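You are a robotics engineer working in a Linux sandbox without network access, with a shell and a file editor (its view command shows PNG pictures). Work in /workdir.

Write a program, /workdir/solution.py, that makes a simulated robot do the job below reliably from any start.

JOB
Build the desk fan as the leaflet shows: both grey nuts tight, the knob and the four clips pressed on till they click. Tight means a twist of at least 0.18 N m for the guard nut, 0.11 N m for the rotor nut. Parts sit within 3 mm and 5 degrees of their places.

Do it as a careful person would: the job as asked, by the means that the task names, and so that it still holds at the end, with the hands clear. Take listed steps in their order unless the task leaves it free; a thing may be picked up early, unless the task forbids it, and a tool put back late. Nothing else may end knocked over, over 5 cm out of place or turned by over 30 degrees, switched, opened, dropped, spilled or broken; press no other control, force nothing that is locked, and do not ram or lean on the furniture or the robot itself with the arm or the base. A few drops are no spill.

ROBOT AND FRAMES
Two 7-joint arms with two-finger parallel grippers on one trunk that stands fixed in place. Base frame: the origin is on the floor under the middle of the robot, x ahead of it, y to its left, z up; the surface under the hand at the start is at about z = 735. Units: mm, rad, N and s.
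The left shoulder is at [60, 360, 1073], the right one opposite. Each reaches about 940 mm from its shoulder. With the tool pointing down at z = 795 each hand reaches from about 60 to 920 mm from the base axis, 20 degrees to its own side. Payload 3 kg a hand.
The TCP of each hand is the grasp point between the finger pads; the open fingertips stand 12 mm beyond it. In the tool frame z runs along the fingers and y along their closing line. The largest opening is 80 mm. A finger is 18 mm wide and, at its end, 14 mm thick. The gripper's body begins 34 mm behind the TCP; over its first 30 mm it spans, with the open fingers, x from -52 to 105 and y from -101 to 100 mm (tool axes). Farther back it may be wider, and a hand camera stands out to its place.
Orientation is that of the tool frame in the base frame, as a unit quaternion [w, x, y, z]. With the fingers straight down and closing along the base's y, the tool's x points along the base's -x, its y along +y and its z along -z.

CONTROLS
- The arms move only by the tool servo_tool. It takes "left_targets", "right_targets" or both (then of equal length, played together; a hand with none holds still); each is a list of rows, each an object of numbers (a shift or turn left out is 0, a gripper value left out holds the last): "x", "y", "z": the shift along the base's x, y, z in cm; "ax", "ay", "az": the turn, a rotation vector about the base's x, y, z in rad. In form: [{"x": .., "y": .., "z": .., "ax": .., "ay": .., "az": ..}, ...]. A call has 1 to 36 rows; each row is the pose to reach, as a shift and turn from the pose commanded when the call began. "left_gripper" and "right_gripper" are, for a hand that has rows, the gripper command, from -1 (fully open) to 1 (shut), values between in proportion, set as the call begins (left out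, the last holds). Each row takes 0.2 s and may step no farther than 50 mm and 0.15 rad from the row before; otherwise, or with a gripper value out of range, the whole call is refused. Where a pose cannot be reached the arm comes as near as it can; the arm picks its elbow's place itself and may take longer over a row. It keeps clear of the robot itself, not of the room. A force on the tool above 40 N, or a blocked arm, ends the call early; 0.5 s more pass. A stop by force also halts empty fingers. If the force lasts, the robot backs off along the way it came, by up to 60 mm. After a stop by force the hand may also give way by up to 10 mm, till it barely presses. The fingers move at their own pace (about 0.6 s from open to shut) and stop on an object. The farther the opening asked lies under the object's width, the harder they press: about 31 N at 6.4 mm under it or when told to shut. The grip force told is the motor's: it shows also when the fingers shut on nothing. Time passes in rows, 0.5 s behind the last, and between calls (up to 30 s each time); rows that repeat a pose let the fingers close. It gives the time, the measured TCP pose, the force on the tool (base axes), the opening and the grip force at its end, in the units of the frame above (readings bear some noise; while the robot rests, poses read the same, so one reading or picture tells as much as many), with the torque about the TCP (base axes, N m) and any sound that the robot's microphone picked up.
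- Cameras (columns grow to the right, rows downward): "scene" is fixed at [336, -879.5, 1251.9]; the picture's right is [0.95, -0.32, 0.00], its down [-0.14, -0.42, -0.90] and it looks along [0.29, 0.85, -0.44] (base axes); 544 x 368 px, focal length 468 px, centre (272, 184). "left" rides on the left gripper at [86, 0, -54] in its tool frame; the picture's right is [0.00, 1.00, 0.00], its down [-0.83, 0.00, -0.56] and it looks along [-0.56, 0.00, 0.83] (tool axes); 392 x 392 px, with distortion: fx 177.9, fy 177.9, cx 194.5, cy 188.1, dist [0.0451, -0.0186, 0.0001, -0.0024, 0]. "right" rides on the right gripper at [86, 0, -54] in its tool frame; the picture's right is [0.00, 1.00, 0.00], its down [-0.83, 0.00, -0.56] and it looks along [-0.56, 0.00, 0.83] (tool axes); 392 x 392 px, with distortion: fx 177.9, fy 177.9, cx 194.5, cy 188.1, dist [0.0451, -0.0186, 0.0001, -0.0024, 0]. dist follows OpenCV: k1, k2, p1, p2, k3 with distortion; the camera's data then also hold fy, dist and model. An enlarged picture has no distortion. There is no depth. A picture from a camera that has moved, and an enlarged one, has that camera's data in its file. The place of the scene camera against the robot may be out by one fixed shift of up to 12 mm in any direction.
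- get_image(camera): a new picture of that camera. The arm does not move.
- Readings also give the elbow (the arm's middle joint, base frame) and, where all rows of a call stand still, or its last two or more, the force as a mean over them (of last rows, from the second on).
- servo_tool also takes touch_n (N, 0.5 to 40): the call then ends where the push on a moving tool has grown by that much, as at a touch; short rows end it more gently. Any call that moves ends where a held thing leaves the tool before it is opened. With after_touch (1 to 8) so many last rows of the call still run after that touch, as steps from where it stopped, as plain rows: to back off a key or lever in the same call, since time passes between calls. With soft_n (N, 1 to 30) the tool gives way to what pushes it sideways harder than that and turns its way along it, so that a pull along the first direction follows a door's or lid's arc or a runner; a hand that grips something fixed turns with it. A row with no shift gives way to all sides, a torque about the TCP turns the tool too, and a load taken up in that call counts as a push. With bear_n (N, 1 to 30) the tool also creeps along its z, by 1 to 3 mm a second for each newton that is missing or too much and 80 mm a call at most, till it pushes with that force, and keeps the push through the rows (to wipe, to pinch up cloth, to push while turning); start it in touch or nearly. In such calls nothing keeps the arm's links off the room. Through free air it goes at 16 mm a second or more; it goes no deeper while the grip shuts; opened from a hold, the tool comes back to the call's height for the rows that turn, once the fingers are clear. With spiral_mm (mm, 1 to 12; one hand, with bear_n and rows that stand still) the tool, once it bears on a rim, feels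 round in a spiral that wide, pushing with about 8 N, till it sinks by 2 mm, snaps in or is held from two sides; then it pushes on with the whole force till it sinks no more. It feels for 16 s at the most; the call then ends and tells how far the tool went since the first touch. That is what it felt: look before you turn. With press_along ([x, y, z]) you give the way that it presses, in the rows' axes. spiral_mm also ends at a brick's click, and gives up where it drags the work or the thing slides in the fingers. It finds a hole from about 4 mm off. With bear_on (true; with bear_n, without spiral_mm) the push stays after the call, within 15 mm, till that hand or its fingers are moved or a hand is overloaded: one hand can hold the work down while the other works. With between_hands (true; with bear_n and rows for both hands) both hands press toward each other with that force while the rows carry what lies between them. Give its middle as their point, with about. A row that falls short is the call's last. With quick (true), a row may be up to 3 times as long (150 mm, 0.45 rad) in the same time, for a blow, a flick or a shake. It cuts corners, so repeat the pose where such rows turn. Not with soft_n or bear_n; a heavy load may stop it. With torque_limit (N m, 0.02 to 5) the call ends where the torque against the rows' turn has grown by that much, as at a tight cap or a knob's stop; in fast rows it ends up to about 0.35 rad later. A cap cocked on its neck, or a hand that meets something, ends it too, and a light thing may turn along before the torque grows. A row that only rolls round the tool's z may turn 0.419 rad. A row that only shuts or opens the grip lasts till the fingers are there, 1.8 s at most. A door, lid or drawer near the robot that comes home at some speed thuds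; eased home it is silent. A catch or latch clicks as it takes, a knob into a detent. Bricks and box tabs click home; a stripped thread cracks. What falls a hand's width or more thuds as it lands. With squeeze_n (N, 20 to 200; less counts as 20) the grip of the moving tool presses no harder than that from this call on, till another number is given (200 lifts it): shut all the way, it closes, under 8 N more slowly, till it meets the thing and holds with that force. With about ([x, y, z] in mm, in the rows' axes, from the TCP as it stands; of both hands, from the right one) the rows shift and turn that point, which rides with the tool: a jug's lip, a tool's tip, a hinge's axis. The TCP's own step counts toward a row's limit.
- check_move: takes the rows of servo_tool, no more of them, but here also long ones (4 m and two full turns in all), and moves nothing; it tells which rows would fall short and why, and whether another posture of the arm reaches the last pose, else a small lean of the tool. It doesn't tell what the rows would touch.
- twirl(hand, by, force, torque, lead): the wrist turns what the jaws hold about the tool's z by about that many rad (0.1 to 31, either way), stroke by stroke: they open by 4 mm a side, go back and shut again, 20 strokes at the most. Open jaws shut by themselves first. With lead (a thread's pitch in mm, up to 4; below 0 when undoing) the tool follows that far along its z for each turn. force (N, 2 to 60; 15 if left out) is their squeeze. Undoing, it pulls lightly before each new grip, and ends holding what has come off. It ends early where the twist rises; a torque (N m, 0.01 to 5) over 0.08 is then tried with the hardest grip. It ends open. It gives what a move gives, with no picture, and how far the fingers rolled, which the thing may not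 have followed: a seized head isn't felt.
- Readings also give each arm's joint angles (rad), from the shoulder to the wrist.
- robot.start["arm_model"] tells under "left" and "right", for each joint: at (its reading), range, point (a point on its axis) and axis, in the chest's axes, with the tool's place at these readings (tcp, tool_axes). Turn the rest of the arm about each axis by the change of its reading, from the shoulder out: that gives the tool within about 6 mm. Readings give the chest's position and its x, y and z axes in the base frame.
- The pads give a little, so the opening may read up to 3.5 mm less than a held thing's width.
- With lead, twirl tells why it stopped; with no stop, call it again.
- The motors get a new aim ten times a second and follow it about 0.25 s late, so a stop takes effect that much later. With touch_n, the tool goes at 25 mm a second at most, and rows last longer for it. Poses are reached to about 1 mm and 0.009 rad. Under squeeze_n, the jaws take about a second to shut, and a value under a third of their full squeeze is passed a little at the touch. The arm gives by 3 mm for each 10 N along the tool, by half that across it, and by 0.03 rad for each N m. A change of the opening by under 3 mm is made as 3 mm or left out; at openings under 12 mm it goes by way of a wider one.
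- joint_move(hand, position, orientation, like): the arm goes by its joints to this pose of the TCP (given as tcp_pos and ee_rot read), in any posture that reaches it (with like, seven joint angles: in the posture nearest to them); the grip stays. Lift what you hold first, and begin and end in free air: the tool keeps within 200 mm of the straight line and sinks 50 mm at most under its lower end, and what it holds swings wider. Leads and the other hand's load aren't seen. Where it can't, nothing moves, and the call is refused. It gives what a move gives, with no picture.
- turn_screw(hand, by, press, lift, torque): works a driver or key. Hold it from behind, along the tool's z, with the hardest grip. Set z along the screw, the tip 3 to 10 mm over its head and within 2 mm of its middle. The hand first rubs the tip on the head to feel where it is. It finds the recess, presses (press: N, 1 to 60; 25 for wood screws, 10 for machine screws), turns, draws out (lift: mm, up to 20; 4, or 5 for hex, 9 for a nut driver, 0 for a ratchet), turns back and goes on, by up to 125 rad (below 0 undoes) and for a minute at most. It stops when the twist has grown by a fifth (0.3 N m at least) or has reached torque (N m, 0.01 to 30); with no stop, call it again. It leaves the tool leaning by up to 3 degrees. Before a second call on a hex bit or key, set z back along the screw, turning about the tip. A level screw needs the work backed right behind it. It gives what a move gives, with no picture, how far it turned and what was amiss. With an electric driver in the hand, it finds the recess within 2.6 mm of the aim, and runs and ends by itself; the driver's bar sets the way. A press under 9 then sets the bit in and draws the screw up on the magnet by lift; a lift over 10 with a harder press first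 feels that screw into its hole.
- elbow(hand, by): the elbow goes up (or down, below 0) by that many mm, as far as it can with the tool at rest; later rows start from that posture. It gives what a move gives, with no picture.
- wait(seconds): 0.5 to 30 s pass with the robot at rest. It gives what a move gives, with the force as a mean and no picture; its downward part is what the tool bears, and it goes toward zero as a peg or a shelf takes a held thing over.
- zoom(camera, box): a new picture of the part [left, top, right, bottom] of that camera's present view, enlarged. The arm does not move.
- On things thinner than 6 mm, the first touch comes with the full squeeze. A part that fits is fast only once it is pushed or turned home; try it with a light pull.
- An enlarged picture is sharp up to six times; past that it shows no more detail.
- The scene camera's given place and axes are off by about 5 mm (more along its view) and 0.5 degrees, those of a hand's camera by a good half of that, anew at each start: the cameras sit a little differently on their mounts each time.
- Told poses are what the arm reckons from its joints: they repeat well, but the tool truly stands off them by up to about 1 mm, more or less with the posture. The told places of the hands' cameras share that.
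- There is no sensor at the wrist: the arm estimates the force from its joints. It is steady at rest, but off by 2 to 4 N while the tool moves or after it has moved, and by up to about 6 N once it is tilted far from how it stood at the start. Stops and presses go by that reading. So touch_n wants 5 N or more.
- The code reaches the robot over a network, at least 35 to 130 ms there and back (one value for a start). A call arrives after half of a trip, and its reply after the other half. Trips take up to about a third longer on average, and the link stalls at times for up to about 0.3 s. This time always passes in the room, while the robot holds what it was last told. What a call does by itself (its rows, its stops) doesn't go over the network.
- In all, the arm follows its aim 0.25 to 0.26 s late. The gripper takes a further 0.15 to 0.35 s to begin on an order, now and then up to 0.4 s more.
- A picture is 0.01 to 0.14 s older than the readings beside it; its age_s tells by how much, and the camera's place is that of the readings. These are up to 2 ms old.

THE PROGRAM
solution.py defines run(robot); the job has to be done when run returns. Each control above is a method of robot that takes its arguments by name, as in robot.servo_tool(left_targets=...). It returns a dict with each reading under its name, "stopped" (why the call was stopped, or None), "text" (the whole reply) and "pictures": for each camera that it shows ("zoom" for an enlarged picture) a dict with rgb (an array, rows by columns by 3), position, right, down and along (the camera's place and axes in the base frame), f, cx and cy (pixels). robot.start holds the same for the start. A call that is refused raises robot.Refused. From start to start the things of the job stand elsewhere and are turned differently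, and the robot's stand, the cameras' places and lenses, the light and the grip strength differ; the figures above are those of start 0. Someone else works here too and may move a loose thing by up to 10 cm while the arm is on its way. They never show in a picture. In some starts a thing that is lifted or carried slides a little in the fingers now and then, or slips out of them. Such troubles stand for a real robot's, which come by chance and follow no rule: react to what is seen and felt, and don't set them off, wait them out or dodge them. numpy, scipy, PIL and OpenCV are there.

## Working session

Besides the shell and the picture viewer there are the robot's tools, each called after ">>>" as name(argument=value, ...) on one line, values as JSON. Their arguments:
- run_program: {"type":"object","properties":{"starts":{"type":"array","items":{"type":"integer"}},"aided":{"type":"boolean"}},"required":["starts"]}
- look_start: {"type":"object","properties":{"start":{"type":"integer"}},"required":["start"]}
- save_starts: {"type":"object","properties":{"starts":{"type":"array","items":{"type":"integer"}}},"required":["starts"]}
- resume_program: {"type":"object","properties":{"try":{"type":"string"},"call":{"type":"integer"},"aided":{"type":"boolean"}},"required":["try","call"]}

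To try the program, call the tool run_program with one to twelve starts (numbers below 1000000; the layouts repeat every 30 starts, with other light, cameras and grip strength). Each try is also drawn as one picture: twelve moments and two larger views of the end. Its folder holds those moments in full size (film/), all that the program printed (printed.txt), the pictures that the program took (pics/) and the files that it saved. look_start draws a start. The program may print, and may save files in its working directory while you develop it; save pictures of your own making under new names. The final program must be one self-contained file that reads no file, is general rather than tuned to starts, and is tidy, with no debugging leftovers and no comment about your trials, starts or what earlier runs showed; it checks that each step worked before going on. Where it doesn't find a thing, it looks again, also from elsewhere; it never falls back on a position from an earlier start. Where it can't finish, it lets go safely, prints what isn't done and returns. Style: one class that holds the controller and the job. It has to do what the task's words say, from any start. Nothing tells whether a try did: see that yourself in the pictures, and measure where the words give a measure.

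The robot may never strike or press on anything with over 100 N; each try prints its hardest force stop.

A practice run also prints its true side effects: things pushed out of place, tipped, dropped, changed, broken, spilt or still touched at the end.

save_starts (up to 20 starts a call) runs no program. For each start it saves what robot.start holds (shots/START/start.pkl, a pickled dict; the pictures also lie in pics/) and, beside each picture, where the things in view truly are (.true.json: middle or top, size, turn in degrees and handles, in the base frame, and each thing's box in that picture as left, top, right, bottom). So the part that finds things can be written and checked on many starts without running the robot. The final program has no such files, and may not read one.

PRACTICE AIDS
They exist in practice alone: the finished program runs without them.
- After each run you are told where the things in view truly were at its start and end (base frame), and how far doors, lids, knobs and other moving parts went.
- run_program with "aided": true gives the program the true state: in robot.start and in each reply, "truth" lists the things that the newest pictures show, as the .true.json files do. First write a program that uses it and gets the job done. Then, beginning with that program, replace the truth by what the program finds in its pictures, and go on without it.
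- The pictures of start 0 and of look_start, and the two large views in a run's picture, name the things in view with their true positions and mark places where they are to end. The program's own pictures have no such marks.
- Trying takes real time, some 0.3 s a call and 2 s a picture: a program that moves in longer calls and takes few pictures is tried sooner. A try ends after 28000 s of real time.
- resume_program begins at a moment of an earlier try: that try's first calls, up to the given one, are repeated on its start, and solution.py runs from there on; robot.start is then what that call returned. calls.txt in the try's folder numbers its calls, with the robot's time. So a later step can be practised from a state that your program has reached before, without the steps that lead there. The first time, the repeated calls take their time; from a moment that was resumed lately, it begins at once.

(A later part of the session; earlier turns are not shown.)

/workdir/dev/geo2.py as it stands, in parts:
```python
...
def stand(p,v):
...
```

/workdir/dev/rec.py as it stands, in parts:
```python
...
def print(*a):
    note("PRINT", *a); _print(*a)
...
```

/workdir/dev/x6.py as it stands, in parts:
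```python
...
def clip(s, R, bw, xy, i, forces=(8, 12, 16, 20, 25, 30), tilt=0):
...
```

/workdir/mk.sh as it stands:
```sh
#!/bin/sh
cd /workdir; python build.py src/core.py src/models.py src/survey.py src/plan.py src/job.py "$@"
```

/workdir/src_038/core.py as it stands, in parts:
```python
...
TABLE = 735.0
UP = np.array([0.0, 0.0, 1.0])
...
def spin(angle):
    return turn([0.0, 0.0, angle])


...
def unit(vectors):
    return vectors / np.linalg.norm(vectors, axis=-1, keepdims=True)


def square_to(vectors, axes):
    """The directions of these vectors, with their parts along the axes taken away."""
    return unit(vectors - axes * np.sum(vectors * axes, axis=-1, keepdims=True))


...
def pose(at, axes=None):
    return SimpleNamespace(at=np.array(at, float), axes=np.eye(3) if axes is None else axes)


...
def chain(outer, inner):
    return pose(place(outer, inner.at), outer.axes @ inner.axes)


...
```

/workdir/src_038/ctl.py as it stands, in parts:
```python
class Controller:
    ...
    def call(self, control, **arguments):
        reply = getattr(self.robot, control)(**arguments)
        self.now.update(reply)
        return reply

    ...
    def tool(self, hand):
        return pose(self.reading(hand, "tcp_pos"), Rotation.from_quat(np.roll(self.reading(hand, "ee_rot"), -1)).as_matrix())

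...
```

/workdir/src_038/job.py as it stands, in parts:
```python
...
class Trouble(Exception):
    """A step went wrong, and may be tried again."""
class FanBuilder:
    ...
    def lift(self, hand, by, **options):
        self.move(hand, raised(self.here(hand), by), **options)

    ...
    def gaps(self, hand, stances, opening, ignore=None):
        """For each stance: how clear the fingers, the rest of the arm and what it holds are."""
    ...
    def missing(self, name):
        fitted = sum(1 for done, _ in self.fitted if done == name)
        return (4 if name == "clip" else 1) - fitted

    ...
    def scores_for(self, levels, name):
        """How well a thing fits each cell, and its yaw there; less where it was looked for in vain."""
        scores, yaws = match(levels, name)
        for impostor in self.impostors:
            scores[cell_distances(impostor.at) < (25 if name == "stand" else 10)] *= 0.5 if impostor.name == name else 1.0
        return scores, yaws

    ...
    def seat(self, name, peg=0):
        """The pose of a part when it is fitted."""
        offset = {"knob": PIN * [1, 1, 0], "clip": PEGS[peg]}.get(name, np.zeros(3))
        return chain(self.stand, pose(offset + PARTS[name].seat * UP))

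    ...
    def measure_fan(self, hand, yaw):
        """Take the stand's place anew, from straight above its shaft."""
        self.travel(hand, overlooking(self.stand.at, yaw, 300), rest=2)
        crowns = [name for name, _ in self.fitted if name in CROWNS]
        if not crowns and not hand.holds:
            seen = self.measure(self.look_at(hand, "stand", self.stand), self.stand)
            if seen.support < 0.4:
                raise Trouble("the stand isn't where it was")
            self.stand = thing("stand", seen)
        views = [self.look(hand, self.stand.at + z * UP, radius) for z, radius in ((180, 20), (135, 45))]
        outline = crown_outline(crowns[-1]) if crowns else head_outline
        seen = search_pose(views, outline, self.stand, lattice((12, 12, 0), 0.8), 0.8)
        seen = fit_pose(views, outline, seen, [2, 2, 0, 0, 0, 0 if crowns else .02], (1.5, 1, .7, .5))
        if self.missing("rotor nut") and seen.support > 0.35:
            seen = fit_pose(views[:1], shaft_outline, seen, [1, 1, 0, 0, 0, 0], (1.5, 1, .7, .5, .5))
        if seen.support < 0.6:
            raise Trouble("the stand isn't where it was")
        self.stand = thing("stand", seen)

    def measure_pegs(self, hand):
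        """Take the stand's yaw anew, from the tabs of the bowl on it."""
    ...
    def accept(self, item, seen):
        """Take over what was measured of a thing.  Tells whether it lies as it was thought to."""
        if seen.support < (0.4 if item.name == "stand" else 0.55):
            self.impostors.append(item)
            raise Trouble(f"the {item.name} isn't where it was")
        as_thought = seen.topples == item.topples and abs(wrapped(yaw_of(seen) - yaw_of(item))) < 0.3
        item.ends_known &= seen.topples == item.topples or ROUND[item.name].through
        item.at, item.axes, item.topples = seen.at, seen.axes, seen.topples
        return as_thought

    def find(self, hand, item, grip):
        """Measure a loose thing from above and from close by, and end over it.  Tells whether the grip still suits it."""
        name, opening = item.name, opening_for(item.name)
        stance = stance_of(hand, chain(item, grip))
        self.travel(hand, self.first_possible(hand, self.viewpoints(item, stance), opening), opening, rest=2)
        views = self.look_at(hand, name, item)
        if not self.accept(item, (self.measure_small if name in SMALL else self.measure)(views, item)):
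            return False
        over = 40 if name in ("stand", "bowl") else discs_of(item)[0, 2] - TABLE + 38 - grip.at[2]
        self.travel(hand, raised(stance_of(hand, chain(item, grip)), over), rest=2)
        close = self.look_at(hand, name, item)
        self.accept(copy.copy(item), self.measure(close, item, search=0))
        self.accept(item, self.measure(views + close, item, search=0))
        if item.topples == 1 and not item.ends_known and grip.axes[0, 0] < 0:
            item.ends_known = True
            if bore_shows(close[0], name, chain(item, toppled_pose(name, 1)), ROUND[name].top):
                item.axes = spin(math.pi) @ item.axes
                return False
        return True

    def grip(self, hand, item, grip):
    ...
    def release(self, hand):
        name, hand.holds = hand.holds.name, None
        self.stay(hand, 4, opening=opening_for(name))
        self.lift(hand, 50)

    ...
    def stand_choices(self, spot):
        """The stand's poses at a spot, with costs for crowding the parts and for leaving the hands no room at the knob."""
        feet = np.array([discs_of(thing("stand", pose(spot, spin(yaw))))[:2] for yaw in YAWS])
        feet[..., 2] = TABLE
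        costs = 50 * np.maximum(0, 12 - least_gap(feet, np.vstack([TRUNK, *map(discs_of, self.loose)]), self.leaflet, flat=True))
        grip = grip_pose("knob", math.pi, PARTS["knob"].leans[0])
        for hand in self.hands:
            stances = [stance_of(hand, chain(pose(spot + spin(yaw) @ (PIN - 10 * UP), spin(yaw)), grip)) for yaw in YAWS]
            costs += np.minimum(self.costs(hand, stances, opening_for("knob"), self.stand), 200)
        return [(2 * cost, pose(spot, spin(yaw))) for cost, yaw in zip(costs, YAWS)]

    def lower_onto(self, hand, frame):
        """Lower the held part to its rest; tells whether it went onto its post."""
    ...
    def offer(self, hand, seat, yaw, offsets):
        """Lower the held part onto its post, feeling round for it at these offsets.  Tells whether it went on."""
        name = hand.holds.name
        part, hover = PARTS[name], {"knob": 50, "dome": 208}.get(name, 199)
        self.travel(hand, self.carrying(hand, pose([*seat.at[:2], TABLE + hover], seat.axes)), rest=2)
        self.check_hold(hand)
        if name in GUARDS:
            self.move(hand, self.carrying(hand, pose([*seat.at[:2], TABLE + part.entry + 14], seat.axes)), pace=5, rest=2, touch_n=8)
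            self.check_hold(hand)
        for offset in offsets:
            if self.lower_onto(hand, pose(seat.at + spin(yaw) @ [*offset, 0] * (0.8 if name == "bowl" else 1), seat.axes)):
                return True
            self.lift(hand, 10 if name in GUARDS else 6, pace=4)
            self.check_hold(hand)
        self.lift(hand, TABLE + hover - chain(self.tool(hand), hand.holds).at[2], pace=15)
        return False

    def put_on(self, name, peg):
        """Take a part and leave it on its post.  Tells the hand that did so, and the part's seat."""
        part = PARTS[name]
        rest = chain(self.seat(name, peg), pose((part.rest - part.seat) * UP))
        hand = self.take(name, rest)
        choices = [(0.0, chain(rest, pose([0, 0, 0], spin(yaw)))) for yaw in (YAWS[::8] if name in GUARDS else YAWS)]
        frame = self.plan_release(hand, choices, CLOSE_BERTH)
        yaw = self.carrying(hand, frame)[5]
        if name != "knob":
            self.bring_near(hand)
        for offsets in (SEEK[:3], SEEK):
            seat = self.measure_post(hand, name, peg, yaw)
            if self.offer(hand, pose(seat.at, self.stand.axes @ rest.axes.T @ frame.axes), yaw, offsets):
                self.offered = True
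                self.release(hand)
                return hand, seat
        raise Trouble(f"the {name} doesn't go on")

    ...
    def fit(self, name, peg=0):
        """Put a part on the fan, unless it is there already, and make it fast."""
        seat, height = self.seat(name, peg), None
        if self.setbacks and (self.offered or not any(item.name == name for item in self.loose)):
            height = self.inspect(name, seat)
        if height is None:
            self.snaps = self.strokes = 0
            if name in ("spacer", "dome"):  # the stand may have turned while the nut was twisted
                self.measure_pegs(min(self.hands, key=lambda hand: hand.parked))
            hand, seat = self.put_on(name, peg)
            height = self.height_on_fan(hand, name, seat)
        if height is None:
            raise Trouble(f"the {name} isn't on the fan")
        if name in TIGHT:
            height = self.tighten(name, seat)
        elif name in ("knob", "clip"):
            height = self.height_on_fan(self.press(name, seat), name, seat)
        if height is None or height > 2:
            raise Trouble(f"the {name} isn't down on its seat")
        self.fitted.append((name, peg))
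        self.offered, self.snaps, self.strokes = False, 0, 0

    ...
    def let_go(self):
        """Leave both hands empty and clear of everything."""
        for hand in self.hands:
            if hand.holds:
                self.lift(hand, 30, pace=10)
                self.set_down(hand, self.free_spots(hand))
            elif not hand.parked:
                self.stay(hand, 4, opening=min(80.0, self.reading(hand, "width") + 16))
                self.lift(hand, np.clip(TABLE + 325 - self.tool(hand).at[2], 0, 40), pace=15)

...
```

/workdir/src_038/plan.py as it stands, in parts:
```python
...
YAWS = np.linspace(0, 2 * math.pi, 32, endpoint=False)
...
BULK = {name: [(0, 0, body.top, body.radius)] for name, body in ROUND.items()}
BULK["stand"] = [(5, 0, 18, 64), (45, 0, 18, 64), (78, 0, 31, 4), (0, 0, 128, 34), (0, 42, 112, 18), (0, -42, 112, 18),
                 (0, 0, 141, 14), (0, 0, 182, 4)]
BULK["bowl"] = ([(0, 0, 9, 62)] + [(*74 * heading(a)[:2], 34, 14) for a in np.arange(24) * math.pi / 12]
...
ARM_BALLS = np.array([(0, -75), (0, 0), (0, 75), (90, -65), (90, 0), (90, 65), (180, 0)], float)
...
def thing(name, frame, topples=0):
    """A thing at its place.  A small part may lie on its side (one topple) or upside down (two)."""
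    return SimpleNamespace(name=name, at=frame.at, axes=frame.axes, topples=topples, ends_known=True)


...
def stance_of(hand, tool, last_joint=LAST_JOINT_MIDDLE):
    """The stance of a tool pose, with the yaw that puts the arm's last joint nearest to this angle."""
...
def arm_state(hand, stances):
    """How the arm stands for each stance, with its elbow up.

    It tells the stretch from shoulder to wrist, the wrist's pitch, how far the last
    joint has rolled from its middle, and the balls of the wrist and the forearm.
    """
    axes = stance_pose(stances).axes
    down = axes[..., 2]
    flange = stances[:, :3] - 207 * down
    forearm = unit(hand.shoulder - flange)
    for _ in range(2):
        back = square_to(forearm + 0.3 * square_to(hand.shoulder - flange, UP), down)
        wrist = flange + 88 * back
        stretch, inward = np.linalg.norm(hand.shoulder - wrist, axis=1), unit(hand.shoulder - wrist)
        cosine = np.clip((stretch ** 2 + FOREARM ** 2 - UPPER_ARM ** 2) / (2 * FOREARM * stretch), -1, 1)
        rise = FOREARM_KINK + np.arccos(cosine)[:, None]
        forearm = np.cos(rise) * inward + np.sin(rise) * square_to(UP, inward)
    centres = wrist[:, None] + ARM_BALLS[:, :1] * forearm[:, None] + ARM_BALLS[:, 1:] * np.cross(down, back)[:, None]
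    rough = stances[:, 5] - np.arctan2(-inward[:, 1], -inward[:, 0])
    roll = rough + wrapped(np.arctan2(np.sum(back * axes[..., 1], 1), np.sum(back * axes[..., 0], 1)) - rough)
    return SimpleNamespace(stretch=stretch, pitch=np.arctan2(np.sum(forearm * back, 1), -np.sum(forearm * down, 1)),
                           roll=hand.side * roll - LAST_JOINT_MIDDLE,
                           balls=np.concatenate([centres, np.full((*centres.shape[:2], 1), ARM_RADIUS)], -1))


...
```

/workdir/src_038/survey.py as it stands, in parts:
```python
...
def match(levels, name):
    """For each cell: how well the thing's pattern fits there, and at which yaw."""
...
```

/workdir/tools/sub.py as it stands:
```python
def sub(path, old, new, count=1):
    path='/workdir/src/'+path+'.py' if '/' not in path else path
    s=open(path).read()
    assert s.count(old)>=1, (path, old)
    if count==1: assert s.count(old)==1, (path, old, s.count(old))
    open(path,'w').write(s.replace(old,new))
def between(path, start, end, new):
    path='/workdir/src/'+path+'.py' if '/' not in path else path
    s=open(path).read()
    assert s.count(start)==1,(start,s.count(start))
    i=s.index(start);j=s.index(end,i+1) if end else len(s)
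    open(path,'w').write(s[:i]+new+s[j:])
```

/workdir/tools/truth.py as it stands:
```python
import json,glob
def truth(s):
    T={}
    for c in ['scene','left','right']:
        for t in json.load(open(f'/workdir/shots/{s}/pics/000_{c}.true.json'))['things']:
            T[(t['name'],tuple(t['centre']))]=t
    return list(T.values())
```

```bash
cd /workdir && cat > v/e1.py <<'E'
exec(open('/workdir/tools/sub.py').read())
sub('job','''(0.4 if item.name == "stand" else 0.55)''','''(0.3 if item.name == "stand" else 0.55)''')
sub('job','''            if seen.support < 0.4:
                raise Trouble("the stand isn't where it was")
            self.stand = thing("stand", seen)
        views''','''            self.accept(self.stand, seen)
        views''')
sub('job','''        scores, yaws = match(levels, name)
        for impostor''','''        scores, yaws = match(levels, name)
        if name == "stand":
            scores[scores < 0.65 * scores.max()] = 0
        for impostor''')
sub('plan','''BULK["stand"] = [(5, 0, 18, 64), (45, 0, 18, 64), (78, 0, 31, 4), (0, 0, 128, 34), (0, 42, 112, 18), (0, -42, 112, 18),
                 (0, 0, 141, 14), (0, 0, 182, 4)]''','''FOOT = [(x, y, 18, 40) for x in (-15, 12, 38, 65) for y in (-20, 20)]
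BULK["stand"] = FOOT + [(78, 0, 31, 4), (0, 0, 128, 34), (0, 42, 112, 18), (0, -42, 112, 18), (0, 0, 141, 14), (0, 0, 182, 4)]''')
sub('job','''spin(yaw))))[:2] for yaw in YAWS])''','''spin(yaw))))[:len(FOOT)] for yaw in YAWS])''')
sub('plan','''    forearm = unit(hand.shoulder - flange)
    for _ in range(2):
        back = square_to(forearm + 0.3 * square_to(hand.shoulder - flange, UP), down)''','''    forearm, homeward = unit(hand.shoulder - flange), square_to(hand.shoulder - flange, UP)
    for _ in range(2):
        back = square_to(forearm + 0.3 * homeward, down)''')
sub('plan','''    centres = wrist[:, None] + ARM_BALLS[:, :1] * forearm[:, None] + ARM_BALLS[:, 1:] * np.cross(down, back)[:, None]
''','''    centres = np.hstack([(flange + 88 * way)[:, None] + ARM_BALLS[:, :1] * forearm[:, None]
                         + ARM_BALLS[:, 1:] * np.cross(down, way)[:, None] for way in (back, square_to(homeward, down))])
''')
sub('plan','''    It tells the stretch from shoulder to wrist, the wrist's pitch, how far the last
    joint has rolled from its middle, and the balls of the wrist and the forearm.
''','''    It tells the stretch from shoulder to wrist, the wrist's pitch, how far the last
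    joint has rolled from its middle, and the balls of the wrist and the forearm.  These
    come twice, as the wrist may stand toward the elbow or toward the shoulder.
''')
sub('job','''                self.lift(hand, np.clip(TABLE + 325 - self.tool(hand).at[2], 0, 40), pace=15)''','''                self.lift(hand, np.clip(TABLE + 240 - self.tool(hand).at[2], 0, 40), pace=15)''')
sub('job','''        """Lower the held part onto its post, feeling round for it at these offsets.  Tells whether it went on."""''','''        """Lower the held part onto its post, feeling round for it at these offsets.  Tells where it went on, if it did."""''')
sub('job','''            if self.lower_onto(hand, pose(seat.at + spin(yaw) @ [*offset, 0] * (0.8 if name == "bowl" else 1), seat.axes)):
                return True
''','''            aim = seat.at + spin(yaw) @ [*offset, 0] * (0.8 if name == "bowl" else 1)
            if self.lower_onto(hand, pose(aim, seat.axes)):
                return aim
''')
sub('job','''hand.holds).at[2], pace=15)
        return False
''','''hand.holds).at[2], pace=15)
        return None
''')
sub('job','''            if self.offer(hand, pose(seat.at, self.stand.axes @ rest.axes.T @ frame.axes), yaw, offsets):
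                self.offered = True
                self.release(hand)
                return hand, seat
''','''            aim = self.offer(hand, pose(seat.at, self.stand.axes @ rest.axes.T @ frame.axes), yaw, offsets)
            if aim is not None:
                self.offered = True
                self.release(hand)
                return hand, pose(aim, seat.axes)
''')
sub('job','''                item.axes = spin(math.pi) @ item.axes
                return False
        return True
''','''                item.axes = spin(math.pi) @ item.axes
                return False
        return self.gaps(hand, stance_of(hand, chain(item, grip))[None], opening, item)[0][0] > -1
''')
E
python v/e1.py; grep -h "Setback" runs/0[23]*/printed.txt | sed 's/.* s: //' | sort | uniq -c | sort -rn
```

```text
     21 a pose was out of reach.
     14 the rotor nut isn't where it was.
      8 no room for the hand.
      6 the stand isn't where it was.
      5 the clip has slid in the fingers.
      4 the spacer doesn't go on.
      4 the rotor nut doesn't get tight.
      4 no way to grip the clip.
      3 the spacer slipped out of the fingers.
      3 the dome slipped out of the fingers.
      3 the clip isn't where it was.
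      3 the bowl slipped out of the fingers.
      3 the bowl sits badly in the fingers.
      3 stopped in row 5 (left hand): the force on the tool passed its limit at 40 N (the readings are from after the stop); the commanded pose is now the measured one.
      2 the rotor nut slipped out of the fingers.
      2 the part slipped out of the fingers.
      2 the knob isn't where it was.
      2 the guard nut isn't where it was.
      2 the fingers met something beside the knob.
      2 the fingers met something beside the clip.
      1 the spacer has slid in the fingers.
      1 the rotor slipped out of the fingers.
      1 the rotor sits badly in the fingers.
      1 the rotor nut sits badly in the fingers.
      1 the rotor nut isn't on the fan.
      1 the rotor nut isn't down on its seat.
      1 the rotor nut doesn't go on.
      1 the peg isn't where it was.
      1 the knob slipped out of the fingers.
      1 the knob isn't down on its seat.
      1 the fingers didn't close on the clip.
      1 the dome sits badly in the fingers.
      1 the dome isn't where it was.
      1 the bowl isn't where it was.
      1 stopped in row 8 (left hand): the force on the tool passed its limit at 86 N (the readings are from after the stop); the commanded pose is now the measured one.
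      1 stopped in row 8 (left hand): the force on the tool passed its limit at 68 N (the readings are from after the stop); the commanded pose is now the measured one.
      1 stopped in row 8 (left hand): the force on the tool passed its limit at 58 N (the readings are from after the stop); the commanded pose is now the measured one.
      1 stopped in row 5 (left hand): the force on the tool passed its limit at 47 N (the readings are from after the stop); the commanded pose is now the measured one.
      1 no room to put the clip in its place.
      1 no room to put the clip down.
```

```bash
cd /workdir && for f in runs/03[0-8]*/trace.txt; do grep -B400 "left the tool" $f | awk -v f=$f '/gripper.: 1.0.*grip</{split($2,a,"=");t0=a[2]} /left the tool/{split($2,a,"="); s=$0; sub(/.*n=[0-9]+ /,"",s); print f, "dt", a[2]-t0, substr(s,1,90)}'; done | sed 's/runs.//; s/.trace.txt//' | sort -u
```

```text
031_start12 dt 4.1  travel<measure_fan<measure_post | [537.0, 47.9, 931.9] F [-0.5, 0.1, -1.6] M [-0.04, 0.05
032_start14 dt 2.1  lift<let_go<<module> | [703.6, 50.7, 778.4] F [-1.6, 1.4, -1.3] M [-0.09, -0.03, -0.2] w 
032_start14 dt 3.3  travel<measure_fan<measure_post | [667.1, 54.5, 882.8] F [-1.2, 0.2, -2.0] M [-0.08, -0.1
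033_start21 dt 1  lift<grip<take | [436.7, 148.7, 798.9] F [-1.1, -0.9, 0.0] M [0.03, 0.09, 0.21] w 0.0 20.
033_start21 dt 1.1  lift<grip<take | [496.2, -338.9, 810.0] F [-1.3, 0.1, -0.8] M [0.09, 0.1, -0.27] w 34.8 0
033_start23 dt 1.1  lift<grip<take | [570.5, 199.2, 798.2] F [1.2, 3.1, 0.8] M [-0.42, 0.02, 0.07] w 0.0 27.3
033_start23 dt 3.4  bring_near<put_on<fit | [509.4, -207.6, 893.2] F [0.1, 0.2, 1.3] M [-0.07, 0.09, -0.01] w
033_start4 dt 137.4 {'right_gripper': 1.0} tighten<fit<<module> | [420.6, 0.5, 888.0] F [0.1, 0.5, 0.2] M [0.1
035_start7 dt 1.3  lift<grip<shift_aside | [714.1, 147.2, 773.6] F [1.0, -0.5, -0.5] M [-0.08, 0.12, -0.05] 
037_start3 dt 4.3  bring_near<put_on<fit | [628.8, 150.2, 810.3] F [-0.4, -0.3, -1.2] M [-0.06, -0.16, 0.07]
037_start6 dt 1.2  lift<grip<take | [747.2, -101.5, 774.6] F [-0.8, 1.0, -1.0] M [-0.02, -0.18, -0.01] w 0.0
037_start6 dt 161.1 {'bear_n': 9} roll<tighten<fit | [420.1, -2.7, 920.7] F [0.9, -2.2, -0.3] M [-0.02, 0.04, 
038_start16 dt 5.7  travel<measure_fan<measure_post | [489.3, -17.5, 953.2] F [1.3, 0.3, -1.0] M [-0.19, 0.16
038_start26 dt 3.5  bring_near<put_on<fit | [589.9, -241.1, 887.0] F [0.9, 0.6, -0.1] M [-0.05, 0.03, -0.2] w
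038_start7 dt 13  travel<set_down<let_go | [593.9, 219.1, 936.7] F [1.8, 0.3, 0.0] M [-0.13, 0.25, -0.03] w
038_start7 dt 6.3  travel<offer<put_on | [472.2, -51.9, 800.8] F [0.4, -0.2, -0.4] M [-0.14, 0.12, 0.03] w 0
```

```bash
cd /workdir && cat > v/e2.py <<'E'
exec(open('/workdir/tools/sub.py').read())
sub('job','''            if name in ("spacer", "dome"):  # the stand may have turned while the nut was twisted
                self.measure_pegs(min(self.hands, key=lambda hand: hand.parked))
''','''            hand = min(self.hands, key=lambda hand: hand.parked)
            if name in ("spacer", "dome"):  # the stand may have turned while the nut was twisted
                self.measure_pegs(hand)
            elif self.setbacks and self.missing("bowl"):
                self.measure_fan(hand, 0.0)
''')
E
python v/e2.py; python dev/pl0.py > v/pl_after.txt 2>&1; python - <<'E'
a=open('/workdir/v/pl_before.txt').read().split('\n');b=open('/workdir/v/pl_after.txt').read().split('\n')
for x,y in zip(a,b):
    X=x.rsplit(' ',1)[0].split('|');Y=y.rsplit(' ',1)[0].split('|')
    d=[f'{p} -> {q}' for p,q in zip(X,Y) if p!=q]
    if d: print(X[0][:3],d)
E
```

```text
9:  ['cp r22/.15 11 -> cp l22/.30 23']
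14: ['cp Fl53/.60 33 -> cp Fl58/.60 33']
21: ['cp r20/.15 16 -> cp r21/.15 16']
```

```bash
cd /workdir && ./mk.sh dev/rec.py
df -h /workdir | tail -1; du -sh runs
```

```text
built
/dev/vda        252G  4.2G   77G   6% /
2.8G	runs
```

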